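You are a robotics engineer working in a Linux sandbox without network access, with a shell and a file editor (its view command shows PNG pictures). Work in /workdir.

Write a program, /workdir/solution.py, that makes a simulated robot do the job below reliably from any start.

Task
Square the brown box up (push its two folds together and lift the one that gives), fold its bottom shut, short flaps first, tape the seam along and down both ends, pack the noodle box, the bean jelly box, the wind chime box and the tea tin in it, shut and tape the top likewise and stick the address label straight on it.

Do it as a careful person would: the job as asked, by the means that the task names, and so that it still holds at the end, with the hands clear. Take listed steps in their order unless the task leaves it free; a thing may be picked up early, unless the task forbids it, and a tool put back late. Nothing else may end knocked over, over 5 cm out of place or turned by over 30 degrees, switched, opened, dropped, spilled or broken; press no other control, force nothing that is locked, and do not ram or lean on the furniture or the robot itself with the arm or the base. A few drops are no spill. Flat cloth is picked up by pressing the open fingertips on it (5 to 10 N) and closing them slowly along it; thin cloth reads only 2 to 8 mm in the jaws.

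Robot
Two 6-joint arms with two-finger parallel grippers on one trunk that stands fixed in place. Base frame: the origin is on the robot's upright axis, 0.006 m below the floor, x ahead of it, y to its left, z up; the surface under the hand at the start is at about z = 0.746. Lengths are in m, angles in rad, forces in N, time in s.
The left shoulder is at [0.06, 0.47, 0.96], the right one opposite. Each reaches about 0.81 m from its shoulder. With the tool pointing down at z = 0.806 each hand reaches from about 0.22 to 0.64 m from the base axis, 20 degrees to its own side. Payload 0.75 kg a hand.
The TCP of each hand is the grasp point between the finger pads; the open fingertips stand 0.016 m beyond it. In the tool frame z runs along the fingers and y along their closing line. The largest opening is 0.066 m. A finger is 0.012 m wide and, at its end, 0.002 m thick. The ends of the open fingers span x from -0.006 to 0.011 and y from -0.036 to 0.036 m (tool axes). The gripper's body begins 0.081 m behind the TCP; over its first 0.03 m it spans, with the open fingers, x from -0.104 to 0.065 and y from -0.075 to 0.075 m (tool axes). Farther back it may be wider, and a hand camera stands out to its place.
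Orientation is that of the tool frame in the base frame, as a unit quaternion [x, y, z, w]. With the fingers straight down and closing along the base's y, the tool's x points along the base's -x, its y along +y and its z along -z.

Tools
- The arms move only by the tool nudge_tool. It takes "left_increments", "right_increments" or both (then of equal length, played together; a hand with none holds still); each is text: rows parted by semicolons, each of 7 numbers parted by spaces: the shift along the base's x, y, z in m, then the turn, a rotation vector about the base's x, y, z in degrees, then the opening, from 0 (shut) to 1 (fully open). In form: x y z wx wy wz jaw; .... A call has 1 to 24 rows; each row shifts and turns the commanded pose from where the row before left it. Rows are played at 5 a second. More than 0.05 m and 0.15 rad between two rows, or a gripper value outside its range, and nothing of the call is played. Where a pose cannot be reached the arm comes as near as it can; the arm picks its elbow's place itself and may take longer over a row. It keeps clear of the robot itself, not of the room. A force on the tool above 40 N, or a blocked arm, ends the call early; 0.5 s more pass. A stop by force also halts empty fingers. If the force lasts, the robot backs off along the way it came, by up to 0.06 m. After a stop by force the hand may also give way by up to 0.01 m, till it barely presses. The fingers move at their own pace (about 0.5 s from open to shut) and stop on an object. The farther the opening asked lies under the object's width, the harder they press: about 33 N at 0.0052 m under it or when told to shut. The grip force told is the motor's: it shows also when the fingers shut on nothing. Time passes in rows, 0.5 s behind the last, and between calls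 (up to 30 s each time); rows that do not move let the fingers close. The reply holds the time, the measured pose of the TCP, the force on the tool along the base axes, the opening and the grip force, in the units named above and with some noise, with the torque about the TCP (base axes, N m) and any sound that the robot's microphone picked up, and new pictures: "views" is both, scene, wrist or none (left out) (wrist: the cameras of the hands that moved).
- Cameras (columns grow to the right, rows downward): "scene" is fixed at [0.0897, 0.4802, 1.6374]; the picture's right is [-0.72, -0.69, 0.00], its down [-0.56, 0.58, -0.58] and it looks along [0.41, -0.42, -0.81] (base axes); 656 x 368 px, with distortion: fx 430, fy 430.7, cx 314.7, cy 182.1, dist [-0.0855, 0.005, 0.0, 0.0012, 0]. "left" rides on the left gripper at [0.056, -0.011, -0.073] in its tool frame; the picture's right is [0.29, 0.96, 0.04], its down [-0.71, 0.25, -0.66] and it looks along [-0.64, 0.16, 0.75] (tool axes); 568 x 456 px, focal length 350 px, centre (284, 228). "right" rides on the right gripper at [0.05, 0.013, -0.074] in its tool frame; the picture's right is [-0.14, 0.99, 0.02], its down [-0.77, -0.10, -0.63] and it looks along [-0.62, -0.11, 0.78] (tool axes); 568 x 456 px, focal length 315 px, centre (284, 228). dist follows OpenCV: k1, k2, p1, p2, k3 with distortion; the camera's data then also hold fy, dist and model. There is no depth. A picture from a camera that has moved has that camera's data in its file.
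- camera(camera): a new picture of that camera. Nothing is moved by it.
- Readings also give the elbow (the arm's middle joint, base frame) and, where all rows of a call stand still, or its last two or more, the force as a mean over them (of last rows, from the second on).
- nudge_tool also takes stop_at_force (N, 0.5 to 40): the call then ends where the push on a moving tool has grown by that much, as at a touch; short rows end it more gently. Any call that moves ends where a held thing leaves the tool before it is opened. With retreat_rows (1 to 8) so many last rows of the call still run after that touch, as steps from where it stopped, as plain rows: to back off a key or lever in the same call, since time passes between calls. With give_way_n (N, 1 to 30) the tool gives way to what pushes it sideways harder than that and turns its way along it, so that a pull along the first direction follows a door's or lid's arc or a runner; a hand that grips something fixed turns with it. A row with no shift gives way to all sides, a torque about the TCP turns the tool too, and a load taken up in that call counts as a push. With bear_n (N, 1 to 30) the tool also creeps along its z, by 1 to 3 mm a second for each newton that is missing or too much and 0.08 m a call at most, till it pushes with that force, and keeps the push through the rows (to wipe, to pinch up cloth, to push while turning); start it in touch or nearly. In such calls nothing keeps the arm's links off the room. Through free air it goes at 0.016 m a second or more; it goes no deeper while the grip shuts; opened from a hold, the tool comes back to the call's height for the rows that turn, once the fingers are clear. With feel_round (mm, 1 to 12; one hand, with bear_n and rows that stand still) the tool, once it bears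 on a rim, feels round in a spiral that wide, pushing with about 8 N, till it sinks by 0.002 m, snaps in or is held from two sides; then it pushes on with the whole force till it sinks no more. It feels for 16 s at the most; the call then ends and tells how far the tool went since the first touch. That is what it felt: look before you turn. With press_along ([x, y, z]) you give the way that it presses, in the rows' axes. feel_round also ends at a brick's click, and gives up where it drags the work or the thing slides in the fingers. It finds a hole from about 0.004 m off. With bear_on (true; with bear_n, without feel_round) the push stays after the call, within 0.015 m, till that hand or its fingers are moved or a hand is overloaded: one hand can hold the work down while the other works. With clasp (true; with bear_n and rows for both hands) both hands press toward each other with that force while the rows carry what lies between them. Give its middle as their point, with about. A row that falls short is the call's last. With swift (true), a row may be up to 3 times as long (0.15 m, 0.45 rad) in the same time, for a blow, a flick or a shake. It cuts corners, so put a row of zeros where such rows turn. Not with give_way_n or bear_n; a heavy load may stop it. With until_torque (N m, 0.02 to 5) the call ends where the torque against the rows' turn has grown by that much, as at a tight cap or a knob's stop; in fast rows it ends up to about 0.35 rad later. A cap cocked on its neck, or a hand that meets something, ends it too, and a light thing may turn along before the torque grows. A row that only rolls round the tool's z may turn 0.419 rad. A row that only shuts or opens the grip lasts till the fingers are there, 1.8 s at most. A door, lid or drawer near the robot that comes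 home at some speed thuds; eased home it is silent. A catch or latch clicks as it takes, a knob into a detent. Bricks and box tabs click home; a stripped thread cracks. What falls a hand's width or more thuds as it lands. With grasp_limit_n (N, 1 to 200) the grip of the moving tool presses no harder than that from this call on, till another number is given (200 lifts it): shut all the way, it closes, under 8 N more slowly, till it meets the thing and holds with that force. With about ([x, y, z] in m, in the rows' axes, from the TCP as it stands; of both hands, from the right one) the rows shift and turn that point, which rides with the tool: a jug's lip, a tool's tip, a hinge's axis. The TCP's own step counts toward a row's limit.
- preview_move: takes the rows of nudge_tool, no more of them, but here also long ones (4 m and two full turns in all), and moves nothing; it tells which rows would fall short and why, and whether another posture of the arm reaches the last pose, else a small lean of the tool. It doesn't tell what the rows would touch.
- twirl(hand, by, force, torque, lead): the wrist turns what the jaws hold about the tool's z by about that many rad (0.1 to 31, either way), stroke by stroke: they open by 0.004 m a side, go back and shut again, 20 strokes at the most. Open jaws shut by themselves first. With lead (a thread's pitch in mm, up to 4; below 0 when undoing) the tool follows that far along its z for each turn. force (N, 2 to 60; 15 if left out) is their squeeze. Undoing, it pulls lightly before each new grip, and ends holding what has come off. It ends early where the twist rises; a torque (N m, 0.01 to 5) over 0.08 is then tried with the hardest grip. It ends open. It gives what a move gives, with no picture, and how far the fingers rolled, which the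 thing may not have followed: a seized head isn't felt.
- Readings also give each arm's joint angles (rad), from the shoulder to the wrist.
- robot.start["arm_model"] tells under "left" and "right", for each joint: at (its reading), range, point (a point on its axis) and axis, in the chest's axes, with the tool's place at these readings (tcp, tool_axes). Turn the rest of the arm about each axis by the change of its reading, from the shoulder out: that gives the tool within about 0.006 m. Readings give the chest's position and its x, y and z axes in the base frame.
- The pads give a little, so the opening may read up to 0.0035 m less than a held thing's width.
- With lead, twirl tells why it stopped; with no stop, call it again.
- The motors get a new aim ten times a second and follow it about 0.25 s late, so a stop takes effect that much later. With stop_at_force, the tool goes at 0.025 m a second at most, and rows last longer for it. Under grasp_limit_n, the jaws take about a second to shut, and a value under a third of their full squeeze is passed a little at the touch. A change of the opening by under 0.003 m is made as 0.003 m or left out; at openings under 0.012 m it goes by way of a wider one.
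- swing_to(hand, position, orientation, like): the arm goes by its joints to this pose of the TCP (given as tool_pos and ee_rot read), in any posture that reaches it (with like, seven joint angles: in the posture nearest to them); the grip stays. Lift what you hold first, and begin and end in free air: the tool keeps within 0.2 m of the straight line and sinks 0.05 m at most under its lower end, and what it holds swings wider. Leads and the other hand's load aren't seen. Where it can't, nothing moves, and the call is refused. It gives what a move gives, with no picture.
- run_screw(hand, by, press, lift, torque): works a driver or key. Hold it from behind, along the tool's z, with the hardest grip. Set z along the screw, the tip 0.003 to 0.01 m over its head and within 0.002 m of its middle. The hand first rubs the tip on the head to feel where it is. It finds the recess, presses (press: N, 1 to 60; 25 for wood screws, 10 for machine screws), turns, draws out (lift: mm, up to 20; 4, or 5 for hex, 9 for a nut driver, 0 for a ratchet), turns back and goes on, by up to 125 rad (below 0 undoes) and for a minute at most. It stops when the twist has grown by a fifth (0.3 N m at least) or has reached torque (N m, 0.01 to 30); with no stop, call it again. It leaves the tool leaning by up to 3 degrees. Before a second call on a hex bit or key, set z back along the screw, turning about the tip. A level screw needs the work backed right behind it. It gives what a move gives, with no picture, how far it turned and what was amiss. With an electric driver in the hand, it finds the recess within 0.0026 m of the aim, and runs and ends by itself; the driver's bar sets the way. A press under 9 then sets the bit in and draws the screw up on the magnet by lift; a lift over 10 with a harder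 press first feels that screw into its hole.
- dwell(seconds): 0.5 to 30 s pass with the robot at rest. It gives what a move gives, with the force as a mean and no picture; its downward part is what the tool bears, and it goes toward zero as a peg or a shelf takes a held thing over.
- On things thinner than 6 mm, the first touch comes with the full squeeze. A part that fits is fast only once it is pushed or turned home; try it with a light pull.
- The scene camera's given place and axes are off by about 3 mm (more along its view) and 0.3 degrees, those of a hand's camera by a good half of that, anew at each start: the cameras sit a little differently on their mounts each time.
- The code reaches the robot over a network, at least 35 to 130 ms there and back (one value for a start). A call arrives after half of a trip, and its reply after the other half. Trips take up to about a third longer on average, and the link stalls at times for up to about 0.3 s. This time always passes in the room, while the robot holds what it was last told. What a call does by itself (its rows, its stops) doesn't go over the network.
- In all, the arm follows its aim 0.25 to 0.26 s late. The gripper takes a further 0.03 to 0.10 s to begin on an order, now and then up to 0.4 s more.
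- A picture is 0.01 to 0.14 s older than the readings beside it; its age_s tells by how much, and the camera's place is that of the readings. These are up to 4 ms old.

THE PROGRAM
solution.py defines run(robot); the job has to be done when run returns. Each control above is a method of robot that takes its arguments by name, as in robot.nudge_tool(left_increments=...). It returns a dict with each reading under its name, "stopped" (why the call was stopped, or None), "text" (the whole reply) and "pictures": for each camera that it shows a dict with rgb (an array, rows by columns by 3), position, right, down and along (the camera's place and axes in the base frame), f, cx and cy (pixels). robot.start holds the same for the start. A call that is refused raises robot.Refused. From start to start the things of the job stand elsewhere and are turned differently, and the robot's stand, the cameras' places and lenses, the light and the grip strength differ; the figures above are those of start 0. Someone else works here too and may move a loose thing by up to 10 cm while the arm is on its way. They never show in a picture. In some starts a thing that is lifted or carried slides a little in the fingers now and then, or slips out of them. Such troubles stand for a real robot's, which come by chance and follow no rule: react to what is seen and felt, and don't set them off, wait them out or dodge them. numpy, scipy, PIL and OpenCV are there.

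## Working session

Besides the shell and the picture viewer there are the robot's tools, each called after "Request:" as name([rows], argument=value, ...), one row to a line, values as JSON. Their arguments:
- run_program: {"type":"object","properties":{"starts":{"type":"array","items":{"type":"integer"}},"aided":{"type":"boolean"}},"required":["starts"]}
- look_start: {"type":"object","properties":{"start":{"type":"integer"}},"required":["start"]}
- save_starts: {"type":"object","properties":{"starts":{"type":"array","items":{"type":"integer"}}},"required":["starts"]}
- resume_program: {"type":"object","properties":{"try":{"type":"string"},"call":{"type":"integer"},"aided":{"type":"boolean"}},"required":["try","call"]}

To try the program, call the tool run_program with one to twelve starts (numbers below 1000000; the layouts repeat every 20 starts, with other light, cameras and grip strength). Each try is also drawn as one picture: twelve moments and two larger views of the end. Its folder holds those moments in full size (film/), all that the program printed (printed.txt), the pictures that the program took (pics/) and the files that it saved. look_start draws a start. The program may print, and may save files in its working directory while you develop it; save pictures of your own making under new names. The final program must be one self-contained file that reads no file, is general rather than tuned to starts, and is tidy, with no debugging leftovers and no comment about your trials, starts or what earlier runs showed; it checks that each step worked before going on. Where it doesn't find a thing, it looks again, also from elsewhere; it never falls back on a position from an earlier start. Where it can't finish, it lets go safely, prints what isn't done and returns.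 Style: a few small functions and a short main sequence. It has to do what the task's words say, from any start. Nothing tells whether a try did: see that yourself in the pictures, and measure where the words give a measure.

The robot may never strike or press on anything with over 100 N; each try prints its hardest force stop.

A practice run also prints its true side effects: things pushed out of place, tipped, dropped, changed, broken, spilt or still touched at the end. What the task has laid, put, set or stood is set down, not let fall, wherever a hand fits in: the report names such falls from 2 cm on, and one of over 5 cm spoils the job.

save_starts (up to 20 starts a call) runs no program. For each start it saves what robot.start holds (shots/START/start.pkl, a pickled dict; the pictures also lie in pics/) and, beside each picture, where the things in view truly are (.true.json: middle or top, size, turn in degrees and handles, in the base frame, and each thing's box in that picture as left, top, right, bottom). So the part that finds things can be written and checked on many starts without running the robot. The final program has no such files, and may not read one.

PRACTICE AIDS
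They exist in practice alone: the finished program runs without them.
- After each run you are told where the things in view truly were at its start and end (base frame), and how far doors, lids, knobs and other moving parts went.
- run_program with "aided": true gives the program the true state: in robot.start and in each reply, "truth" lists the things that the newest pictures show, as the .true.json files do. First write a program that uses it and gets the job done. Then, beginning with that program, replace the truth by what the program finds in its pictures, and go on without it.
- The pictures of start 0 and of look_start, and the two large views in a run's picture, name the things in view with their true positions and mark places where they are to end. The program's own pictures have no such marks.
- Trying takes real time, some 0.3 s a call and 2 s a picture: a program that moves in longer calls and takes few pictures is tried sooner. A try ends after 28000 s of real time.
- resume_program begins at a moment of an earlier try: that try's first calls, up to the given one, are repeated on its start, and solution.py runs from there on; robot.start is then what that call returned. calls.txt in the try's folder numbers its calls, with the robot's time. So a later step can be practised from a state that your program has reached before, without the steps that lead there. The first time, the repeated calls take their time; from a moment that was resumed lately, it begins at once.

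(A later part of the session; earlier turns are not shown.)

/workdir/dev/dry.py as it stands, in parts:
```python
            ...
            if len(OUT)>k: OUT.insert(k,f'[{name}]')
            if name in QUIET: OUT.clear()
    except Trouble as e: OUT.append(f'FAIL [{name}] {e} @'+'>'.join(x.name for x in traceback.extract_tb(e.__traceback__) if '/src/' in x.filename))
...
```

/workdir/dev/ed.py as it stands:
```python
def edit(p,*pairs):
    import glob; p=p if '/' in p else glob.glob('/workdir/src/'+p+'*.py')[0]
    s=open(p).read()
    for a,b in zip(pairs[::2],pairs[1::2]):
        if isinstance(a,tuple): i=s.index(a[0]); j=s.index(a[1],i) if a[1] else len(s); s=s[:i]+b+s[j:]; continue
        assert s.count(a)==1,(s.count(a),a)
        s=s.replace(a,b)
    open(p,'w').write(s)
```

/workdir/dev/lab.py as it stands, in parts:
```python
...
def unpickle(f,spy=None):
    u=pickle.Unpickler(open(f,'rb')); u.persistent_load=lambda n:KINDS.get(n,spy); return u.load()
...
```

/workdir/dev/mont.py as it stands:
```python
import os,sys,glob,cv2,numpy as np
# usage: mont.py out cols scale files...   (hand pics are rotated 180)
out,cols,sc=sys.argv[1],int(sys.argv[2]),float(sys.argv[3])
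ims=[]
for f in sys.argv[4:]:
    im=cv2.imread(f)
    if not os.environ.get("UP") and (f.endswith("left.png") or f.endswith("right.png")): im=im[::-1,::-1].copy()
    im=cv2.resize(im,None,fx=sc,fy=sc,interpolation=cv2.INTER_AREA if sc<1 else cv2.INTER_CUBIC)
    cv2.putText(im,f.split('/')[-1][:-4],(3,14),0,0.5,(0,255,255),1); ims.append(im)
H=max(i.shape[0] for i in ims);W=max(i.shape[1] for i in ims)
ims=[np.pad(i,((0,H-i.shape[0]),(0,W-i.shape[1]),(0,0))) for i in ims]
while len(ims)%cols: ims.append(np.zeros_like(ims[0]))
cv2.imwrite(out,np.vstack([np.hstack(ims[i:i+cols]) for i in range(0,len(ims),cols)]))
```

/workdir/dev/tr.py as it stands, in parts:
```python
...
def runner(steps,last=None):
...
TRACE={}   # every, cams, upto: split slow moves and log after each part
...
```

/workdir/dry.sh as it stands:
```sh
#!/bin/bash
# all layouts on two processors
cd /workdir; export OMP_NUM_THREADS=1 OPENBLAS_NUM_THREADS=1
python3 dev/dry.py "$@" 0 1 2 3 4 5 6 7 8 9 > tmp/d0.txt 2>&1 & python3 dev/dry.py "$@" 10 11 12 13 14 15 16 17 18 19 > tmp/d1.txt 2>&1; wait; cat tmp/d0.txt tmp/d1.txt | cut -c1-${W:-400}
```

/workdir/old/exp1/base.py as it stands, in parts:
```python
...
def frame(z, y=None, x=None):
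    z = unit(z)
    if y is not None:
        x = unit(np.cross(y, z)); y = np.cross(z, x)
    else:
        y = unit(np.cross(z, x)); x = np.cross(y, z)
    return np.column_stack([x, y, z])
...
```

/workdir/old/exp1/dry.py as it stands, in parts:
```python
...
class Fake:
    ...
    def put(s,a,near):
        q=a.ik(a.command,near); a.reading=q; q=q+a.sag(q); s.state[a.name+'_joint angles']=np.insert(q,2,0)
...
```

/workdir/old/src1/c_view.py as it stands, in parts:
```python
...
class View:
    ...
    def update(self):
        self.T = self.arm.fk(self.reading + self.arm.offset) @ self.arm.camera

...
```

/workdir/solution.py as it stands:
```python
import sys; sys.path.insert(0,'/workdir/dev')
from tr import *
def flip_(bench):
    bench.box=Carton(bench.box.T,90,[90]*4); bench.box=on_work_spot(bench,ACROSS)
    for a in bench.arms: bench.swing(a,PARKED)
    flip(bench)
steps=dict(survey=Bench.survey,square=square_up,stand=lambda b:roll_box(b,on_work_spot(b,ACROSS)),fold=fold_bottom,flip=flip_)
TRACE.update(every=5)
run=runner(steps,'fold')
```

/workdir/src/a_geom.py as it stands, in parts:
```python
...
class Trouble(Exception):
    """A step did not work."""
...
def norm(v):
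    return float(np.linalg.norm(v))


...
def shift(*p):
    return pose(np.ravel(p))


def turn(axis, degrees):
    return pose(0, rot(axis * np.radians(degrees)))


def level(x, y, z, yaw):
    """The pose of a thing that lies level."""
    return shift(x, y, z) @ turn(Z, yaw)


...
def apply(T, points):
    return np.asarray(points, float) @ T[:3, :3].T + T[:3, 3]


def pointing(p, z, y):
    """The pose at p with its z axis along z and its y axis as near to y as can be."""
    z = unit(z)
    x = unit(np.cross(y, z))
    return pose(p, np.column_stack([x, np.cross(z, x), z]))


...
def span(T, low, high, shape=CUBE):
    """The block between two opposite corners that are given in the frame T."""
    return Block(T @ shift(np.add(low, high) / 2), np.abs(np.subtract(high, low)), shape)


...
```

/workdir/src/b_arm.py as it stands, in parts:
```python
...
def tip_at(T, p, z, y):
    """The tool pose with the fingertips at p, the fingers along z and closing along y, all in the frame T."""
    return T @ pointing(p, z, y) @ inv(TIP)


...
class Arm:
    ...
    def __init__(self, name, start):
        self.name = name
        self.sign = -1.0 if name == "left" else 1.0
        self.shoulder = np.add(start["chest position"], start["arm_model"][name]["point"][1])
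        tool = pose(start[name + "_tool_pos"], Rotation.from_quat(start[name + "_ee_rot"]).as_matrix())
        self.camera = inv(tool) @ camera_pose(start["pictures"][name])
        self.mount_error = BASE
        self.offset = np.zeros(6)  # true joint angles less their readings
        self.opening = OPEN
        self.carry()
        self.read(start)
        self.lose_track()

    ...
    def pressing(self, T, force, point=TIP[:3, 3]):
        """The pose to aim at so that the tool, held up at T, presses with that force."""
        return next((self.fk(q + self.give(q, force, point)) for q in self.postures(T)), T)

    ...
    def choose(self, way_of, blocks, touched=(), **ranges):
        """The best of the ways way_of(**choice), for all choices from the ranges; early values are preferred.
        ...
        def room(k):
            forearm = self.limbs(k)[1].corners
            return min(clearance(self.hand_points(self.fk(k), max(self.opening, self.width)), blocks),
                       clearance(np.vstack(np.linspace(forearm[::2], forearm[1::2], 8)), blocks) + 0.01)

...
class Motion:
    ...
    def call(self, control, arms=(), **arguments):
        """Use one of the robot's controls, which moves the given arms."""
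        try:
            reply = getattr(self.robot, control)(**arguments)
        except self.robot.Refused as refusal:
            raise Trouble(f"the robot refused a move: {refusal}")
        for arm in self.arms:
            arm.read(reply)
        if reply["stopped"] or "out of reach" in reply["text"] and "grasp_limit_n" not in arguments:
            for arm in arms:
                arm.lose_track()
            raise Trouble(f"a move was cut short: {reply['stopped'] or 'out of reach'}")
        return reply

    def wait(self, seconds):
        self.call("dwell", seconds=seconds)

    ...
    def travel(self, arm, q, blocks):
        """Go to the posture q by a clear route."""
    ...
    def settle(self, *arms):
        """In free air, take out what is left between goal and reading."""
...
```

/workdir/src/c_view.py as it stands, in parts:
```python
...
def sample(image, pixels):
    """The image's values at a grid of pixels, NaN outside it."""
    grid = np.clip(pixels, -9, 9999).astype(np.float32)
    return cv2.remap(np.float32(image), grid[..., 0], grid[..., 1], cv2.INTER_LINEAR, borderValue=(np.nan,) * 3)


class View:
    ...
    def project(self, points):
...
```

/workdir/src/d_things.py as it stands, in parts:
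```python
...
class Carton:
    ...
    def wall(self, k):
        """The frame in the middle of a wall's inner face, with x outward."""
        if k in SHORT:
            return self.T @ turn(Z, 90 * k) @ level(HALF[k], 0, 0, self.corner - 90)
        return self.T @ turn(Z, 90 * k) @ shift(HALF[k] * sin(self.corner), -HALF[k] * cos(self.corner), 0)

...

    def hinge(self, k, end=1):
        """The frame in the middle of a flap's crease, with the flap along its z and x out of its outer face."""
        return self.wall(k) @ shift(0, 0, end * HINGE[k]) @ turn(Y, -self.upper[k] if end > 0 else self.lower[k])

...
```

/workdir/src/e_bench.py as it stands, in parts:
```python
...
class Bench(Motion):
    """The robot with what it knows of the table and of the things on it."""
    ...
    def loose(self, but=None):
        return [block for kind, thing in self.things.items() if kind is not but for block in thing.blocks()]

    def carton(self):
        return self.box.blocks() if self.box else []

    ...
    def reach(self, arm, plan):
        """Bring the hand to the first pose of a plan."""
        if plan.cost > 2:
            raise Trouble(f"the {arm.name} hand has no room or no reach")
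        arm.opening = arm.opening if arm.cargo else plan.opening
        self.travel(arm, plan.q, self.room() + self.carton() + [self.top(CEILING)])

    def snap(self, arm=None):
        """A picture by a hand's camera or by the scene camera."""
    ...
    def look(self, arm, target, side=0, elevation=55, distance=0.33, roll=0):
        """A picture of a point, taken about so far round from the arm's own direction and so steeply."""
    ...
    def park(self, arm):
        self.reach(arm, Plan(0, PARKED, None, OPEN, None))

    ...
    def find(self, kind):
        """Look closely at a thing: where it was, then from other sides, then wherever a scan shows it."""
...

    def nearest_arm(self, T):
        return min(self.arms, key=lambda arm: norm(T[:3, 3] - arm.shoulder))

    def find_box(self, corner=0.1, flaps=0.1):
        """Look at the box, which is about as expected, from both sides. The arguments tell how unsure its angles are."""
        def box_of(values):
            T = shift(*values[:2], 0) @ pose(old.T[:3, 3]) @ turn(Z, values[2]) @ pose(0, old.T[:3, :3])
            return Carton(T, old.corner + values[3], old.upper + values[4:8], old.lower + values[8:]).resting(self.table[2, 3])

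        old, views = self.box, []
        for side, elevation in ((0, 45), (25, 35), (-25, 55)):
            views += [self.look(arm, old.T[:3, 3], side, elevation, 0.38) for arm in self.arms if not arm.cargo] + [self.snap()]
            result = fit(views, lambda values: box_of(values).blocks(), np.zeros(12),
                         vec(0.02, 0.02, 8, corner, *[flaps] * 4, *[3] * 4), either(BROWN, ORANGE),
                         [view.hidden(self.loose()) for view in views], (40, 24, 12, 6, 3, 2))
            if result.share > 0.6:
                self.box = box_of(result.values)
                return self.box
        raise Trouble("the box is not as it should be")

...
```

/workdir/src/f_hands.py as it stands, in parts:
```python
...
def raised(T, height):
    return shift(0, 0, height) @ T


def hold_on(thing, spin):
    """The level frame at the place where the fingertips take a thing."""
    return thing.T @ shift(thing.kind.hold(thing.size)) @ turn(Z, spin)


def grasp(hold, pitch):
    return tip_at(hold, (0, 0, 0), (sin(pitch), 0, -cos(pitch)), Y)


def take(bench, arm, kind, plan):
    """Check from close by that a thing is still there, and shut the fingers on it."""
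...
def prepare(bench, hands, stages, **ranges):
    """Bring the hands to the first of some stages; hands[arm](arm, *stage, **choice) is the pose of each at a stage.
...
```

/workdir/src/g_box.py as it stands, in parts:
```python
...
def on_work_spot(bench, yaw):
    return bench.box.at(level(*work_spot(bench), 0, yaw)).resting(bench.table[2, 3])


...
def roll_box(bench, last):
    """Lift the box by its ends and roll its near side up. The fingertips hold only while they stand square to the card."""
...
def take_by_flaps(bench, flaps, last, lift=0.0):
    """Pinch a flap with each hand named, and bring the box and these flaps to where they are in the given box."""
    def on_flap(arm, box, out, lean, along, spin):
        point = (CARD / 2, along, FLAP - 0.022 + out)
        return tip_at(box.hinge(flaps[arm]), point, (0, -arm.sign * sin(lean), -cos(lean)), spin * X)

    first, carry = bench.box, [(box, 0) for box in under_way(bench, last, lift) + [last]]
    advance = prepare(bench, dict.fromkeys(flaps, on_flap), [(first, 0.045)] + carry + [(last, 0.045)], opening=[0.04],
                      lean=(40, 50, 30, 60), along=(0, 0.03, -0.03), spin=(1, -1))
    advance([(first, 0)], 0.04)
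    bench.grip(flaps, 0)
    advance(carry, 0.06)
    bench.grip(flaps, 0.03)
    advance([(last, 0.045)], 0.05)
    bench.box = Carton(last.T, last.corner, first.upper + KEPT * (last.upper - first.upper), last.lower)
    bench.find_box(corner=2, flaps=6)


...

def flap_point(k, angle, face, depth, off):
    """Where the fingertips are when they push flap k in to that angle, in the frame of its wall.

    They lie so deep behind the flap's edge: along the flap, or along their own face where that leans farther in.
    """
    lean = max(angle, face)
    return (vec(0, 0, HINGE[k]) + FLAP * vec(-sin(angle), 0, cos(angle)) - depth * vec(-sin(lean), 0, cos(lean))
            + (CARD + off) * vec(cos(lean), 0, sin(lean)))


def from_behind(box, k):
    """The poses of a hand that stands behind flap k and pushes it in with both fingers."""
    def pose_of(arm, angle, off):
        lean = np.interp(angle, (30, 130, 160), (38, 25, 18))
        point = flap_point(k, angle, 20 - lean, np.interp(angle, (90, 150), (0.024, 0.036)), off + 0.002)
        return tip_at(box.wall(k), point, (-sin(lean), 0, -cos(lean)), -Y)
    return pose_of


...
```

```bash
cd /workdir
cat old/exp1/exp_straddle.py old/exp1/exp_tape.py; grep -l "ROLLER0" runs/*/solution.py
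```

```text
import sys; sys.path.insert(0,'/workdir/dev')
from lab import *
@guard
def run(robot):
    m,spy,e=load(robot); L,R=m.arms; S=e['S']
    def flap(a,ang,r=.05,t=50,half=.08,h=.0505): return tip(S,(a.sign*(half-r*sin(ang)+.006*cos(ang)),0,h+r*cos(ang)+.006*sin(ang)),(-a.sign*sin(t),0,-cos(t)),-a.sign*Y)
    m.go(L,flap(L,70),flap(L,45),flap(L,25))
    def strad(x,z,roll): return S@shift(x,-.08,.0545+z)@turn(Y,-roll)@tip(np.eye(4),(.034,0,0),(0,sin(35),-cos(35)),-X)
    m.go(L,shift(0,.02,.05)@L.aim,strad(-.06,.07,25)); log(box_state(spy))
    m.go(L,strad(-.04,.04,35),strad(-.034,.01,20),strad(-.034,-.006,0),speed=.06); log(box_state(spy,('scene','left')),err(L),L.force)
    m.go(R,shift(0,-.05,.08)@R.aim); log(box_state(spy))
    G=flat(0.432,-0.417,0.732,-4)
    GRIP=e['GRIP']=pointing((-0.037,-0.017,0.021),-Z,Y)@inv(TIP); H=G@GRIP
    R.jaw=.6; m.by_joints({R:R.ik(shift(0,0,.15)@H,vec(0,0,1,0,1.5,0))}); m.go(R,shift(0,0,.06)@H); m.settle(R); m.go(R,H,speed=.05);m.set_jaw(R,0,200,3)
    m.go(R,shift(0,0,.03)@H,speed=.03)
    if not DRY: S,a=true_box(spy); S=e['S']=S@turn(Z,90); log(ptxt(S),a)
    def gun(y,z,lean): return S@pointing((0,y,.0545+z),X,Y)@turn(Z,lean)@shift(-ROLLER0)@GRIP
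    m.by_joints({R:R.ik(shift(0,0,.2)@G@turn(X,60)@GRIP,R.goal)},.1)
    m.by_joints({R:R.ik(shift(0,-.2,0)@gun(.15,.03,0),R.goal)},.15); m.go(R,gun(.15,.03,0),gun(.15,-.05,-10)); m.settle(R)
    log(box_state(spy,('scene','left','right')),thing(spy,'red tape gun'),apply(R.at@inv(GRIP),(0,0,.029)))
    save(m,'tape0',**e)
import sys; sys.path.insert(0,'/workdir/dev')
from lab import *
@guard
def run(robot):
    m,spy,e=load(robot); L,R=m.arms; S=e['S']
    def flap(a,ang,r=.05,t=50,half=.08,h=.0505): return tip(S,(a.sign*(half-r*sin(ang)+.006*cos(ang)),0,h+r*cos(ang)+.006*sin(ang)),(-a.sign*sin(t),0,-cos(t)),-a.sign*Y)
    m.go(L,flap(L,70),flap(L,45),flap(L,25))
    def strad(x,z,roll): return S@shift(x,-.08,.0545+z)@turn(Y,-roll)@tip(np.eye(4),(.034,0,0),(0,sin(35),-cos(35)),-X)
    m.go(L,shift(0,.02,.05)@L.aim,strad(-.06,.07,25)); log(box_state(spy))
    m.go(L,strad(-.04,.04,35),strad(-.034,.01,20),strad(-.034,-.006,0),speed=.06); log(box_state(spy,('scene','left')),err(L),L.force)
    m.go(R,shift(0,-.05,.08)@R.aim); log(box_state(spy))
    G=flat(0.432,-0.417,0.732,-4)
    GRIP=e['GRIP']=pointing((-0.037,-0.017,0.021),-Z,Y)@inv(TIP); H=G@GRIP
    R.jaw=.6; m.by_joints({R:R.ik(shift(0,0,.15)@H,vec(0,0,1,0,1.5,0))}); m.go(R,shift(0,0,.06)@H); m.settle(R); m.go(R,H,speed=.05);m.set_jaw(R,0,200,3)
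    m.go(R,shift(0,0,.03)@H,speed=.03)
    if not DRY: S,a=true_box(spy); S=e['S']=S@turn(Z,90); log(ptxt(S),a)
    def gun(y,z,lean): return S@pointing((0,y,.0545+z),X,Y)@turn(Z,lean)@shift(-ROLLER0)@GRIP
    m.by_joints({R:R.ik(shift(0,0,.2)@G@turn(X,60)@GRIP,R.goal)},.1)
    m.by_joints({R:R.ik(shift(0,-.2,0)@gun(.14,.03,6),R.goal)},.15); m.go(R,gun(.14,.03,6),gun(.142,-.05,6)); m.settle(R)
    save(m,'tape0',**e)
    def rep(s,cams=('scene','left')):
        st=box_state(spy,cams); log(s,st,'roller',(apply(inv(S)@R.at@inv(GRIP),ROLLER0)*1000-(0,0,54.5)).round(),R.force,[n for n in spy.truth if 'tape' in n])
    def go(*w): m.go(R,*w,speed=.03)
    go(gun(.128,-.05,6)); rep('press')
    go(gun(.128,-.02,6)); rep('up')
    go(gun(.128,0,6),gun(.125,.006,6)); go(gun(.119,.008,6),gun(.10,.006,6)); rep('corner')
    go(gun(.05,.006,6)); rep('top')
    go(gun(0,.006,6)); rep('mid')
    save(m,'tape1',**e)
runs/018_start7/solution.py
runs/019_start7/solution.py
runs/020_start7/solution.py
runs/021_start7/solution.py
runs/023_start7/solution.py
runs/024_start7/solution.py
runs/032_start7/solution.py
runs/033_start7/solution.py
runs/034_start7/solution.py
runs/035_start7/solution.py
runs/037_start7/solution.py
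runs/038_start7/solution.py
runs/039_start7/solution.py
runs/040_start7/solution.py
runs/041_start7/solution.py
runs/042_start7/solution.py
runs/043_start7/solution.py
runs/048_start7/solution.py
```

```bash
cd /workdir && ls runs/078_start19/film; python3 dev/mont.py tmp/a.png 2 1 runs/078_start19/film/1[01]*.png $(ls runs/078_start19/pics/*left.png | tail -1) $(ls runs/078_start19/pics/*right.png | tail -1)
```

```text
00_263s.png
01_294s.png
02_310s.png
03_325s.png
04_340s.png
05_353s.png
06_353s.png
07_364s.png
08_372s.png
09_381s.png
10_389s.png
11_398s.png
```

View /workdir/tmp/a.png

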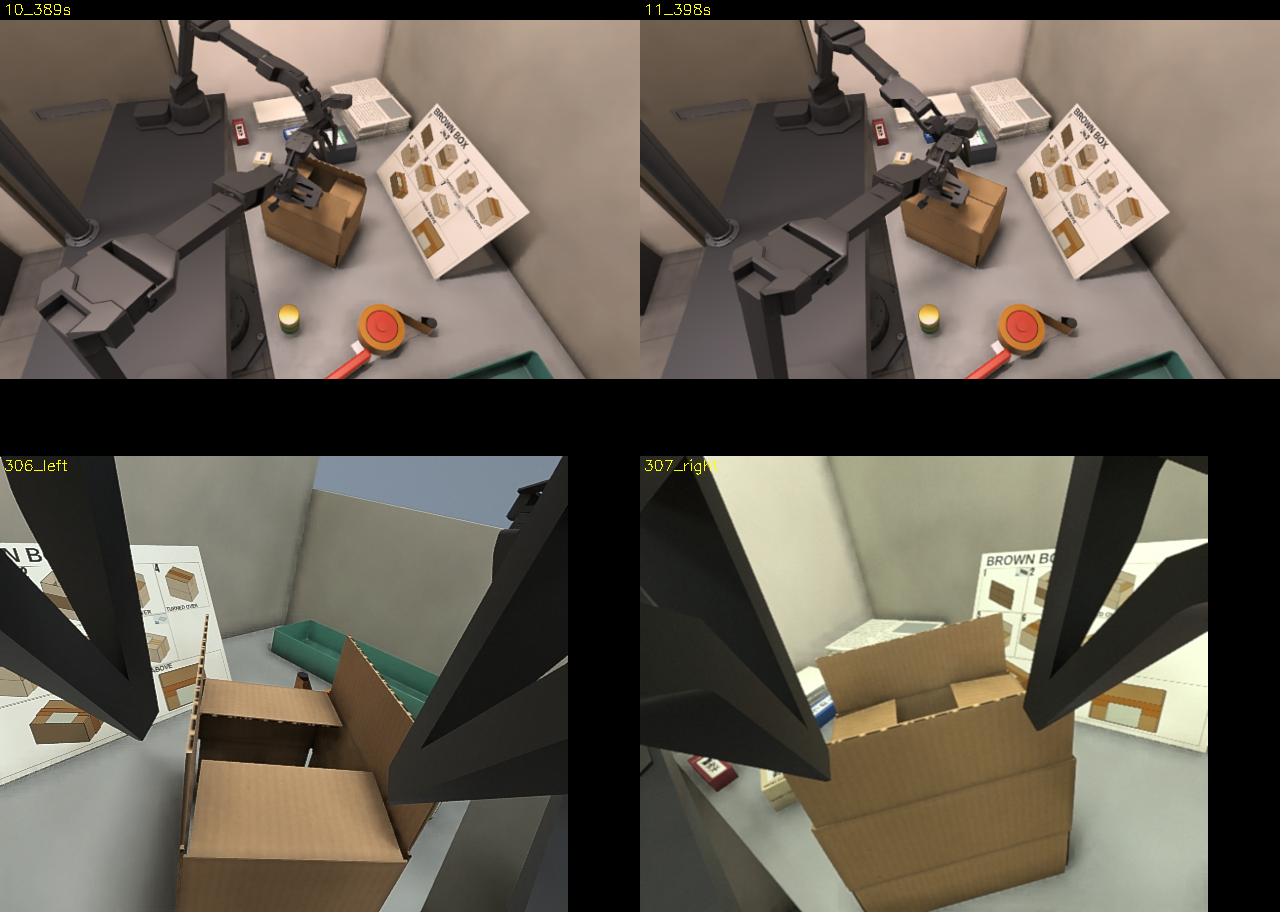

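```bash
cd /workdir && for r in 039 040 041 042 043; do echo "== $r"; grep -v "^import\|^from\|@guard\|def run\|def rep\|st=box\|def go\|def gun" runs/${r}_start7/solution.py | tail -9 | cut -c1-220; cut -c1-260 runs/${r}_start7/log.txt | sed 's/[a-z]tf=[-0-9]* //g; s/[blr]w=[0-9]* //g; s/in \[[^]]*\] [-0-9.]*//' | tail -14; done
```

```text
== 039
    m,spy,e=load(robot); L,R=m.arms; S=e['S']; GRIP=e['GRIP']
    log(ptxt(true_gun_in_hand(spy,R)@inv(GRIP)))
    for z in (.02,.04,.07): go(gun(0,z,6)); rep(z)
    for l in (20,30,40): go(gun(0.02,.07,l)); rep(l)
    spy.camera(camera='scene')
loaded /workdir/ckpt/247.0_1.1661_1.4453.pkl 247.0_1.1663_1.4451
[-0.003  0.    -0.001] yaw 0.0 up [-0.  0.  1.]
0.02 [170] bbf=90 fbf=90 lbf=92 rbf roller [ 2.  0. 17.] [  0.8   0.  -13.6] ['red tape gun']
0.04 [172] bbf=90 fbf=90 lbf=92 rbf roller [ 2.  0. 37.] [  2.3  -0.5 -13.7] ['red tape gun']
0.07 [174] bbf=90 fbf=90 lbf=92 rbf roller [ 1. -0. 67.] [  1.4  -0.3 -11.9] ['red tape gun']
20 [176] bbf=90 fbf=90 lbf=92 rbf roller [ 1. 22. 69.] [13.7 11.6 -3.8] ['red tape gun']
30 [178] bbf=90 fbf=90 lbf=92 rbf roller [ 0. 21. 69.] [12.  11.2 -4.2] ['red tape gun']
40 [180] bbf=90 fbf=90 lbf=92 rbf roller [ 1. 22. 69.] [11.8 11.6 -5.1] ['red tape gun']
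== 040
    m,spy,e=load(robot); L,R=m.arms; S=e['S']; GRIP=e['GRIP']
    m.go(L,shift(-.02,0,.06)@L.aim,shift(-.02,.15,.08)@L.aim)
    m.by_joints({L:L.ik(cam_at(L,apply(S,(0,.04,.06)),(0.1,-1,-.7),.24,-X),L.goal)}); rep('free')
    go(gun(-.05,.006,6)); rep(-50)
    go(gun(-.10,.006,20)); rep(-100)
    go(gun(-.13,.006,30)); rep(-130)
    go(gun(-.16,.01,30)); rep(-160)
    save(m,'tape2',**e)
    spy.camera(camera='scene')
loaded /workdir/ckpt/247.0_1.1661_1.4453.pkl 247.0_1.1663_1.4451
free [170] bbf=90 fbf=90 lbf=92 rbf roller [-2.  4. 14.] [11.8  9.6 -2.4] ['red tape gun']
  # 171 nudge_tool ['heard: rip, rip']
-50 [172] bbf=90 fbf=90 lbf=92 rbf roller [ -1. -45.  15.] [11.7  8.9 -2. ] ['red tape gun']
  # 173 nudge_tool ['heard: rip, rip']
-100 [174] bbf=90 fbf=90 lbf=92 rbf roller [ -0. -95.  14.] [ 8.5 11.1 -3.2] ['red tape gun']
  # 175 nudge_tool ['heard: rip']
-130 [176] bbf=90 fbf=90 lbf=92 rbf roller [   2. -129.    7.] [ 6.  12.7 -7.8] ['red tape gun']
-160 [178] bbf=90 fbf=90 lbf=92 rbf roller [   3. -159.    9.] [ 5.6 14.1 -8.3] ['red tape gun']
CKPT tape2 040_start7 call 179 t 267.9
== 041
    m,spy,e=load(robot); L,R=m.arms; S=e['S']; GRIP=e['GRIP']
    m.by_joints({L:L.ik(cam_at(L,apply(S,(0,-.13,.04)),(0.25,-1,-.15),.22,X),L.goal)})
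    go(gun(-.15,0,50),gun(-.145,-.03,50)); rep(0)
    go(gun(-.145,-.045,50)); rep(50)
    for l in (40,30,20,10): go(gun(-.145,-.045,l)); rep(l)
    for y in (-.16,-.19,-.22): go(gun(y,-.03,10)); rep(y)
loaded /workdir/ckpt/267.9_1.4888_1.1938.pkl 267.9_1.4892_1.1934
0 [182]   [0.337, 0.075, 0.863] -178.0  roller [   4. -143.  -30.] [-2.   2.8  4.4]
50 [184]   [0.337, 0.075, 0.863] -178.0  roller [   4. -144.  -45.] [-1.   2.3  3.6]
40 [186]   [0.337, 0.075, 0.863] -178.0  roller [   4. -144.  -47.] [ -1.4   1.5 -17.4]
30 [188]   [0.337, 0.075, 0.863] -178.0  roller [   5. -144.  -47.] [ -0.5   1.2 -13.2]
20 [190]   [0.337, 0.075, 0.863] -178.0  roller [   3. -145.  -44.] [ -6.2 -10.2  -0.1]
10 [192]   [0.351, 0.075, 0.863] -178.0  roller [   3. -145.  -43.] [-7.9 -8.9 -0.4]
-0.16 [194]   [0.351, 0.075, 0.863] -178.0  roller [   1. -159.  -29.] [ 8.7 11.9 -9.8]
-0.19 [196]   [0.351, 0.075, 0.863] -178.0  roller [   2. -187.  -29.] [  7.1  12.1 -10.2]
  # 197 nudge_tool ['heard: snap']
-0.22 [198]   [0.351, 0.075, 0.863] -178.0  roller [   2. -218.  -30.] [  5.1  13.2 -10.2]
== 042
    m,spy,e=load(robot); L,R=m.arms; S=e['S']; GRIP=e['GRIP']
        log(s,st[:6],st.split('|')[1][:30],'roller',(apply(inv(S)@R.at@inv(GRIP),ROLLER0)*1000-(0,0,54.5)).round(),R.force,m.reply['right_torque'],'twist %.1f'%(np.degrees(np.arctan2(*(c-h)[1::-1]))-10.3),R.width,((R.q-R
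    for y in (.132,.128,.125,.122,.119,.116,.112,.108):
        go(gun(y,-.05,6),gun(y,-.02,6),gun(y,-.05,6)); rep(y)
    go(gun(.14,-.05,6),gun(.14,.025,6),gun(.10,.025,6)); rep('up')
    for z in (.016,.013,.011,.009,.007,.005,.002,-.002):
        go(gun(.1,z,6),gun(.06,z,6)); rep(z); go(gun(.06,.025,6),gun(.1,.025,6))
    spy.camera(camera='left')
0.112 [164]   [0.336, 0.075, 0.863] -178.0  roller [  4. 126. -42.] [4.7 0.4 1.3] [-0.35, -0.52, -0.33] twist 1.2 0.0218 [-12. -13.  -4.   2.  -5. -33.]
  # 165 nudge_tool ['heard: rip, rip']
0.108 [166]   [0.336, 0.075, 0.863] -178.0  roller [  4. 125. -40.] [5.9 0.6 2.5] [-0.37, -0.59, -0.32] twist 1.2 0.0218 [-13. -16.  -6.  -0.  -8. -40.]
up [169]   [0.336, 0.075, 0.863] -178.0  roller [  0. 100.  24.] [18.  10.8 -5.3] [-0.1, 0.07, 0.31] twist 1.6 0.0218 [-1. -1.  6.  6. -2. -8.]
0.016 [171]   [0.336, 0.075, 0.863] -178.0  roller [-0. 60. 15.] [16.8 10.7 -6. ] [-0.06, 0.05, 0.36] twist 1.0 0.0218 [ 3. -0. -1. -2. -7.  4.]
0.013 [174]   [0.336, 0.075, 0.863] -178.0  roller [ 1. 63. 14.] [16.6  9.5 -6.3] [-0.03, 0.08, 0.35] twist 1.1 0.0218 [-3.  1. -8. -6.  1.  2.]
0.011 [177]   [0.336, 0.075, 0.863] -178.0  roller [ 0. 61. 14.] [16.5  9.2 -4.7] [-0.01, 0.05, 0.33] twist 1.2 0.0218 [-3. -3. -2. -1.  5.  2.]
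0.009 [180]   [0.336, 0.075, 0.863] -178.0  roller [ 1. 62. 14.] [16.8  9.1 -4.8] [-0.03, 0.04, 0.33] twist 1.1 0.0218 [ -3. -11.   2.   2.  -0.  -3.]
  # 182 nudge_tool ['heard: snap, rip']
0.007 [183]   [0.336, 0.075, 0.863] -178.0  roller [ 0. 62. 13.] [15.2  9.8 -4.4] [-0.01, 0.05, 0.29] twist 0.7 0.0218 [ -3. -11.   0.   3.   0.  -5.]
0.005 [186]   [0.336, 0.075, 0.863] -178.0  roller [ 0. 63. 12.] [16.1  9.7 -4. ] [-0.06, 0.04, 0.29] twist 0.8 0.0218 [ -3. -12.  -3.   2.  -3.   0.]
0.002 [189]   [0.336, 0.075, 0.863] -178.0  roller [ 0. 63. 13.] [15.3  8.9 -2.1] [-0.01, 0.05, 0.31] twist 0.4 0.0218 [ -4. -16.  -6.  -2.   4.   1.]
  # 191 nudge_tool ['heard: rip']
-0.002 [192]   [0.336, 0.075, 0.863] -178.0  roller [-0. 65. 14.] [14.8  8.9  0.2] [0.0, 0.01, 0.28] twist 0.8 0.0218 [ -6. -21. -10.   0.   4.   3.]
== 043
    m,spy,e=load(robot); L,R=m.arms; S=e['S']; GRIP=e['GRIP']
        log(s,st[:6],st.split('|')[1][:30],'roller',(apply(inv(S)@R.at@inv(GRIP),ROLLER0)*1000-(0,0,54.5)).round(),R.force,m.reply['right_torque'],'twist %.1f'%(np.degrees(np.arctan2(*(c-h)[1::-1]))-10.3),R.width,err(L),
    for y in (.115,.105,.095,.088,.081,.074,.067,.06,.05,.04,.14):
        go(gun(y,-.05,0)); rep(y)
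loaded /workdir/ckpt/232.9_1.1663_1.5237.pkl 232.9_1.1665_1.5236
0.115 [152]   [0.336, 0.075, 0.863] -178.0  roller [  3. 127. -53.] [22.9 11.8 -9. ] [0.04, -0.7, 0.24] twist 1.3 0.0218 [ 0.3 -2.1 11.2] [ -8.   6.  -7.   1.  -3. -40.]
0.105 [154]   [0.336, 0.075, 0.863] -178.0  roller [  6. 123. -52.] [23.7  9.7 -8.9] [0.03, -0.72, 0.23] twist 2.6 0.0218 [ 0.3 -2.1 11.2] [-16.   2.  -2.   3.  -4. -56.]
0.095 [156]   [0.336, 0.075, 0.863] -178.0  roller [  6. 114. -51.] [21.8  8.6 -9.7] [0.03, -0.78, 0.2] twist 4.9 0.0226 [ 0.3 -2.1 11.2] [-17.   1.  -4.   5.  -4. -57.]
0.088 [158]   [0.336, 0.075, 0.863] -178.0  roller [  7. 110. -51.] [22.3  9.1 -8.4] [0.08, -0.81, 0.17] twist 5.8 0.0229 [ 0.3 -2.1 11.2] [-19.   3.  -7.   3.  -5. -60.]
0.081 [160]   [0.336, 0.075, 0.863] -178.0  roller [  5. 103. -51.] [22.7 10.  -9.7] [0.01, -0.86, 0.22] twist 8.2 0.0233 [ 0.3 -2.1 11.2] [-17.   5.  -9.   4.  -7. -61.]
0.074 [162]   [0.336, 0.075, 0.863] -178.0  roller [  7.  97. -51.] [23.2  8.5 -9.2] [0.13, -0.93, 0.26] twist 10.2 0.0241 [ 0.3 -2.1 11.2] [-20.   4.  -7.   3.  -6. -63.]
0.067 [164]   [0.335, 0.075, 0.864] -178.0  roller [  7.  92. -50.] [23.5  8.7 -8.5] [0.17, -0.91, 0.21] twist 11.4 0.0241 [-0.6 -3.  11.8] [-24.   2.  -8.   5.  -6. -63.]
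0.06 [166]   [0.334, 0.074, 0.865] -178.0  roller [  9.  87. -49.] [23.7  8.5 -8.4] [0.15, -0.96, 0.07] twist 13.1 0.0248 [-1.7 -3.3 11.7] [-29.   1.  -9.   8.  -8. -58.]
0.05 [168]   [0.334, 0.074, 0.865] -178.0  roller [  9.  80. -48.] [26.   7.1 -7.7] [0.15, -1.01, -0.01] twist 14.8 0.0255 [-2.2 -3.5 11.7] [-30.   1. -11.  10. -10. -64.]
0.04 [170]   [0.333, 0.073, 0.865] -178.0  roller [  9.  73. -48.] [23.9  7.5 -8.4] [0.28, -1.19, -0.03] twist 18.3 0.0266 [-3.2 -3.9 11.7] [-33.  -0. -10.  13. -10. -76.]
0.14 [172]   [0.334, 0.075, 0.863] -178.0  roller [ -0. 140. -45.] [-19.2  -9.9  -3.6] [-0.08, 0.11, -0.35] twist 0.6 0.0218 [-0.8 -2.5 10.7] [-1. -8.  3.  3.  1.  4.]
```

```bash
cd /workdir && ls runs/070_start19/pics | grep right.png | tr '\n' ' '; ls runs/043_start7/film runs/041_start7/film
```

```text
109_right.png 114_right.png 117_right.png 120_right.png 125_right.png 198_right.png 203_right.png runs/041_start7/film:
00_246s.png
01_246s.png
02_262s.png
03_262s.png
04_262s.png
05_277s.png
06_277s.png
07_292s.png
08_292s.png
09_292s.png
10_292s.png
11_292s.png

runs/043_start7/film:
00_232s.png
01_234s.png
02_235s.png
03_237s.png
04_238s.png
05_239s.png
06_241s.png
07_243s.png
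08_244s.png
09_245s.png
10_249s.png
11_249s.png
```

```bash
cd /workdir && python3 - <<'E'
import sys; sys.path.insert(0,'dev')
from lab import *
r,views,blocks,b=unpickle('runs/070_start19/fit_098_tape.pkl')
G=level(*r.values[:2],b.table[2,3],r.values[2])
def ortho(v,T,xr,yr,res):
    xs=np.arange(*xr,res); ys=np.arange(*yr,res)[::-1]
    P=np.stack([*np.meshgrid(xs,ys),np.zeros((len(ys),len(xs)))],-1)
    im=np.nan_to_num(sample(v.raw,v.project(apply(T,P))))[...,::-1]; im=np.uint8(255*(im/255)**.6).copy(); o=im.copy()
    for g in np.arange(-.2,.2,.02):
        c=int((g-xr[0])/res); cv2.line(o,(c,0),(c,999),(0,255,0)); cv2.putText(im,'%d'%round(g*1e3),(c,10),0,.35,(0,0,255))
        c=int((yr[1]-g)/res); cv2.line(o,(0,c),(1999,c),(0,255,0)); cv2.putText(im,'%d'%round(g*1e3),(0,c),0,.35,(0,0,255))
    return cv2.addWeighted(im,.8,o,.2,0)
a=ortho(views[0],G@shift(0,0,.055),(-.17,.19),(-.09,.08),.0005)
l=cv2.imread('runs/040_start7/pics/'+sorted(f for f in os.listdir('runs/040_start7/pics') if f.endswith('left.png'))[1])
l=cv2.resize(l,None,fx=a.shape[0]/l.shape[0],fy=a.shape[0]/l.shape[0])
cv2.imwrite('tmp/a.png',np.hstack([a,l[:a.shape[0]]]))
E
ls tmp | head -40
```

```text
a.png
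b.png
cal.pkl
cal.py
cal2.py
camerr.py
col.py
col2.py
col3.py
d0.txt
d1.txt
dry
edge.py
errfit.py
f3.py
f4.py
f5.py
f6.py
fr.py
fr2.py
free.py
fric.py
fric2.py
g1.py
gap.py
lay.py
pnp.py
pnp4.pkl
pnp7.pkl
q.py
things.py
truth.txt
v.py
```

View /workdir/tmp/a.png

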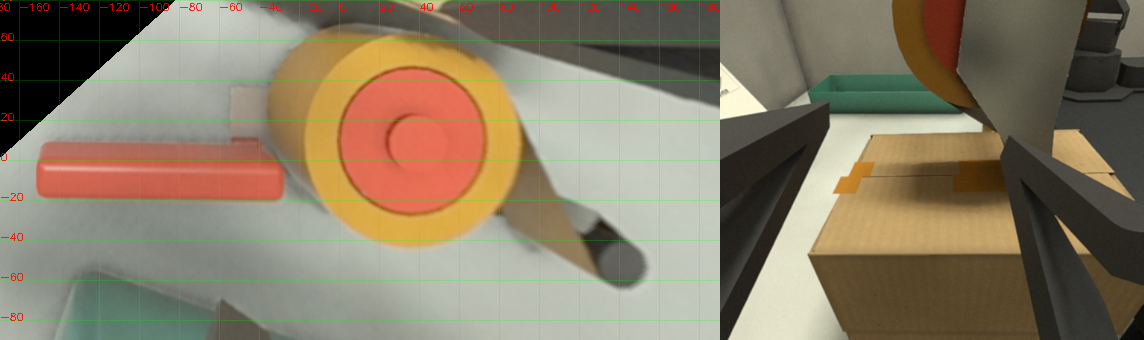

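```bash
cd /workdir && python3 - <<'E'
import sys; sys.path.insert(0,'dev')
from ed import edit
edit('g',("def from_behind",None),'''def on_flap(arm, tool, wall, angle, off):
    """The aim for a hand that is to hold a flap at that angle against its spring."""
    return tool if off else arm.pressing(tool, np.interp(angle, (0, 70), (0, -4)) * wall[:3, :3] @ vec(cos(angle), 0, sin(angle)))


def from_behind(wall):
    """The poses of a hand that stands behind a flap and pushes it in with both fingers."""
    def pose_of(arm, angle, off, aside=0, over=0):
        lean = np.interp(angle, (30, 130, 160), (38, 25, 18))
        point = flap_point(angle, 20 - lean, np.interp(angle, (90, 150), (0.024, 0.036)), off + 0.002) + 0.055 * aside * Y
        return on_flap(arm, tip_at(wall, point, (-sin(lean), 0, -cos(lean)), -Y), wall, angle, off)
    return pose_of


def from_beside(wall):
    """The poses of a hand that leans along a flap, pushes it in with the back of one finger and then goes over the seam."""
    def pose_of(arm, angle, off, aside=0, over=0):
        roll = np.interp(angle, (20, 80), (25, 0))
        point = flap_point(angle, 25 - roll, 0.022, off + 0.001) + (-0.057 * over, 0.03 * aside, 0.008 * sin(180 * over))
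        finger = wall @ shift(point) @ turn(Y, roll + 7 * sin(180 * over))
        return on_flap(arm, tip_at(finger, (OPEN / 2 + 0.002, 0, 0), (0, -sin(35), -cos(35)), X), wall, angle, off)
    return pose_of


def sweep(first, last, off=0.0):
    return [(angle, off) for angle in np.linspace(first, last, int(abs(last - first) / 12) + 2)]


def fold_short_flaps(bench):
    """Bend the short flaps of the empty box so far in that they stay level."""
    for overbend in (148, 153, 158):
        hands = {bench.left: from_behind(bench.box.rim(2)), bench.right: from_behind(bench.box.rim(0))}
        advance = prepare(bench, hands, [(-5, 0.03)] + sweep(-5, overbend), opening=[OPEN])
        advance(sweep(-5, overbend))
        bench.wait(9)
        advance(sweep(overbend, 60, 0.001) + [(50, 0.04)])
        bench.box.upper[SHORT] = 90
        if bench.find_box(corner=3, flaps=8).upper[SHORT].min() > 75:
            return
    raise Trouble("the short flaps do not stay down")


def fold_long_flaps(bench):
    """Fold both long flaps together, and leave the left hand astride the seam."""
    hands = {bench.left: from_beside(bench.box.rim(1)), bench.right: from_behind(bench.box.rim(3))}
    stages = sweep(-5, 80) + [(90, 0, 0.3), (90, 0, 1)] + [(90, 0, 1, over) for over in np.linspace(0.2, 1, 5)]
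    prepare(bench, hands, [(-5, 0.03)] + stages, opening=[OPEN])(stages)
    hold_down(bench, from_beside(bench.box.rim(1))(bench.left, 90, 1e-6, 1, 1))
    bench.box.upper[:], bench.box.corner = 90, 90
    bench.go(bench.right, raised(bench.right.aim @ shift(0, 0, -0.04), 0.02))


def hold_down(bench, T):
    """Bear on the shut flaps with the left hand, which should meet them at T."""
    arm = bench.left
    bench.go(arm, arm.pressing(T, -13 * Z), speed=0.04)
    arm.busy = True
    print("hold", (inv(bench.box.T) @ arm.at @ TIP - inv(bench.box.T) @ T @ TIP)[:3, 3])
    if abs((arm.at @ TIP - T @ TIP)[2, 3]) > 0.009:
        raise Trouble("the flaps do not lie level")


''',("def flap_point","def on_flap(arm, tool"),'''def flap_point(angle, face, depth, off):
    """Where the fingertips are when they push a flap in to that angle, in the frame of the rim under it.

    They lie so deep behind the flap's edge: along the flap, or along their own face where that leans farther in.
    """
    lean = max(angle, face)
    return (FLAP * vec(-sin(angle), 0, cos(angle)) - depth * vec(-sin(lean), 0, cos(lean))
            + (CARD + off) * vec(cos(lean), 0, sin(lean)))


''',"    def on_flap(arm, box, out, lean","    def on_edge(arm, box, out, lean","dict.fromkeys(flaps, on_flap)","dict.fromkeys(flaps, on_edge)")
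edit('d',"    def hinge(self, k, end=1):",'''    def rim(self, k, end=1):
        return self.wall(k) @ shift(0, 0, end * HINGE[k])

    def hinge(self, k, end=1):''',"return self.wall(k) @ shift(0, 0, end * HINGE[k]) @ turn","return self.rim(k, end) @ turn")
edit('b',"        self.opening = OPEN\n","        self.opening, self.busy = OPEN, False  # it is busy while it holds the box down\n")
edit('e',"""        for arm in self.arms:
            views += [self.look(arm, vec(*spot""","""        for arm in self.free_arms():
            views += [self.look(arm, vec(*spot""","for arm in self.arms if not arm.cargo] + [self.snap()]","for arm in self.free_arms()] + [self.snap()]",
("    def nearest_arm","    def find_box"),'''    def free_arms(self):
        return [arm for arm in self.arms if not (arm.busy or arm.cargo)]

    def nearest_arm(self, T):
        return min(self.free_arms(), key=lambda arm: norm(T[:3, 3] - arm.shoulder))

''')
E
cat > src/h_tape.py <<'E'
# ---------------------------------------------------------------- taping

DOWN_ENDS = 0.062  # how far the roller goes down each end


def rolled(T):
    """The tool pose high over T in which the gun is half turned about its handle, and so cannot droop in the fingers."""
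    return raised(T, 0.19) @ TIP @ turn(X, -60) @ inv(TIP)


def take_gun(bench):
    """Take the gun by its handle, and tell the tool's pose in the gun's frame."""
    arm, here = bench.right, grasp(hold_on(bench.find(GUN), 0), 0)
    plan = arm.choose(lambda **_: [raised(here, ABOVE), here], bench.loose(GUN), opening=[0.04], spin=[0], pitch=[0])
    here = take(bench, arm, GUN, plan)
    bench.go(arm, raised(here, 0.035), speed=0.03)
    bench.travel(arm, arm.ik(rolled(here), arm.goal), bench.room() + bench.carton() + bench.loose(GUN) + [bench.top()])
    return inv(bench.things[GUN].T) @ here


def put_gun(bench, grip, place):
    arm, there = bench.right, place @ grip
    blocks = bench.room() + bench.carton() + bench.loose(GUN) + [bench.top()]
    q = arm.ik(raised(there, 0.035), PARKED)
    bench.travel(arm, arm.ik(rolled(there), q), blocks)
    bench.travel(arm, q, blocks)
    put(bench, arm, GUN, bench.things[GUN].T @ grip, there, 0.04)
    bench.go(arm, raised(there, ABOVE))


def hold_beside_seam(bench):
    """Move the left hand from astride the seam to the edge of the box, where the gun can pass it."""
    def way_of(opening, bearing, lean):
        T = tip_at(box.T @ level(-0.01, 0.066, TOP + 0.002, bearing), (0, 0, 0), (-sin(lean), 0, -cos(lean)), -Y)
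        return [raised(T, 0.025), T]

    arm, box = bench.left, bench.box
    lane = span(box.T, (-0.4, -0.2, 0), (0.2, 0.045, 0.4))
    plan = arm.choose(way_of, [lane], opening=[0], bearing=(135, 125, 145, 115), lean=(42, 50, 58))
    bench.go(arm, raised(arm.at, 0.025), speed=0.06)
    arm.opening = plan.opening
    bench.go(arm, *plan.way)
    hold_down(bench, plan.way[1])


def run_tape(bench, grip):
    """Roll the tape up the far end, along the seam and down the near end, and part it there."""
    def on_box(x, z, side, lean, force, gap=0.0):
        outward = vec(cos(side), 0, sin(side))
        roller = box.T @ pointing(vec(x, 0, z) + (ROLLER.size[0] / 2 + gap) * outward, -Y, X) @ turn(Z, lean)
        return arm.pressing(roller @ inv(ROLLER.T) @ grip, -force * box.T[:3, :3] @ outward, (inv(grip) @ ROLLER.T)[:3, 3])

    arm, box, low = bench.right, bench.box, TOP - DOWN_ENDS
    up = [(END, low, 0, -15, 0, 0.004), (END, low, 0, -15, 5), (END, TOP - 0.002, 0, -15, 5), (END, TOP, 45, -10, 6),
          (END - 0.012, TOP, 90, -5, 8), (0.075, TOP, 90, 0, 8)]
    along = [(0.03, TOP, 90, 8, 8), (-0.03, TOP, 90, 20, 8), (0.015 - END, TOP, 90, 45, 7), (-END - 0.008, TOP, 90, 52, 6),
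             (-END, TOP - 0.008, 180, 55, 1), (-END, TOP - 0.008, 180, 55, 6), (-END, low, 180, 55, 6)]
    off = [(-END, low, 180, 55, 0, 0.02), (-END, TOP + 0.07, 180, 30, 0, 0.05)]
    plan = arm.choose(lambda opening: [on_box(*stage) for stage in [(END, TOP + 0.02, 0, -15, 0, 0.04)] + up + along + off],
                      [], opening=[0])
    bench.reach(arm, plan)
    bench.go(arm, on_box(END, low, 0, -15, 0, 0.02))
    bench.settle(arm)
    bench.go(arm, *(on_box(*stage) for stage in up), speed=0.03)
    hold_beside_seam(bench)
    bench.go(arm, *(on_box(*stage) for stage in along), speed=0.03)
    bench.go(arm, *(on_box(*stage) for stage in off), speed=0.06)


E
cat > solution.py <<'E'
import sys; sys.path.insert(0,'/workdir/dev')
from tr import *
Arm.busy=False
def gun(b): b.hold=take_gun(b)
def back(b):
    b.go(b.left,raised(b.left.at,.04)); b.left.busy=False; b.park(b.left); put_gun(b,b.hold,b.things[GUN].T)
steps=dict(survey=Bench.survey,square=square_up,stand=lambda b:roll_box(b,on_work_spot(b,ACROSS)),short=fold_short_flaps,turn=lambda b:take_by_flaps(b,{b.right:3},on_work_spot(b,ASLANT)),
 long=fold_long_flaps,gun=gun,tape=lambda b:run_tape(b,b.hold),back=back,flip=flip)
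#TRACE.update(every=5)
run=runner(steps,'gun')
E
sed -i "s/if name in QUIET: OUT.clear()/OUT[:]=[o for o in OUT if not o.startswith('>')]\n            if name in QUIET: OUT.clear()/" dev/dry.py
cat > dev/dry_more.py <<'E'
_hd=lab.hold_down
def hd(b,T):
    try: _hd(b,T)
    except Trouble as e:
        if 'level' not in str(e): raise
lab.hold_down=hd
E
./dry.sh long:back
```

```text
0 t=111 cpu=2 [long] | plan right inf | FAIL [tape] the right hand has no room or no reach @run_tape>reach
1 t=110 cpu=2 [long] | FAIL [gun] the right hand cannot reach [ 0.559 -0.41   0.963] @take_gun>ik
2 t=117 cpu=2 [long] | plan right inf | FAIL [tape] the right hand has no room or no reach @run_tape>reach
3 t=108 cpu=2 [long] | FAIL [gun] the right hand cannot reach [ 0.556 -0.442  0.957] @take_gun>ik
4 t=113 cpu=2 [long] | plan right inf | FAIL [tape] the right hand has no room or no reach @run_tape>reach
5 t=105 cpu=2 [long] | FAIL [gun] the right hand cannot reach [ 0.501 -0.412  0.961] @take_gun>ik
6 t=135 cpu=2 [long] | plan right inf | FAIL [tape] the right hand has no room or no reach @run_tape>reach
7 t=115 cpu=2 [long] | plan right inf | FAIL [tape] the right hand has no room or no reach @run_tape>reach
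8 t=113 cpu=2 [long] | plan right inf | FAIL [tape] the right hand has no room or no reach @run_tape>reach
9 t=114 cpu=2 [long] | plan right inf | FAIL [tape] the right hand has no room or no reach @run_tape>reach
10 t=136 cpu=2 [long] | plan right inf | FAIL [tape] the right hand has no room or no reach @run_tape>reach
11 t=114 cpu=2 [long] | plan right inf | FAIL [tape] the right hand has no room or no reach @run_tape>reach
12 t=110 cpu=2 [long] | plan right inf | FAIL [tape] the right hand has no room or no reach @run_tape>reach
13 t=115 cpu=2 [long] | plan right inf | FAIL [tape] the right hand has no room or no reach @run_tape>reach
14 t=113 cpu=2 [long] | plan right inf | FAIL [tape] the right hand has no room or no reach @run_tape>reach
15 t=111 cpu=2 [long] | plan right inf | FAIL [tape] the right hand has no room or no reach @run_tape>reach
16 t=114 cpu=2 [long] | plan right inf | FAIL [tape] the right hand has no room or no reach @run_tape>reach
17 t=109 cpu=2 [long] | FAIL [gun] the right hand cannot reach [ 0.525 -0.5    0.966] @take_gun>ik
18 t=114 cpu=2 [long] | plan right inf | FAIL [tape] the right hand has no room or no reach @run_tape>reach
19 t=113 cpu=2 [long] | plan right inf | FAIL [tape] the right hand has no room or no reach @run_tape>reach
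```

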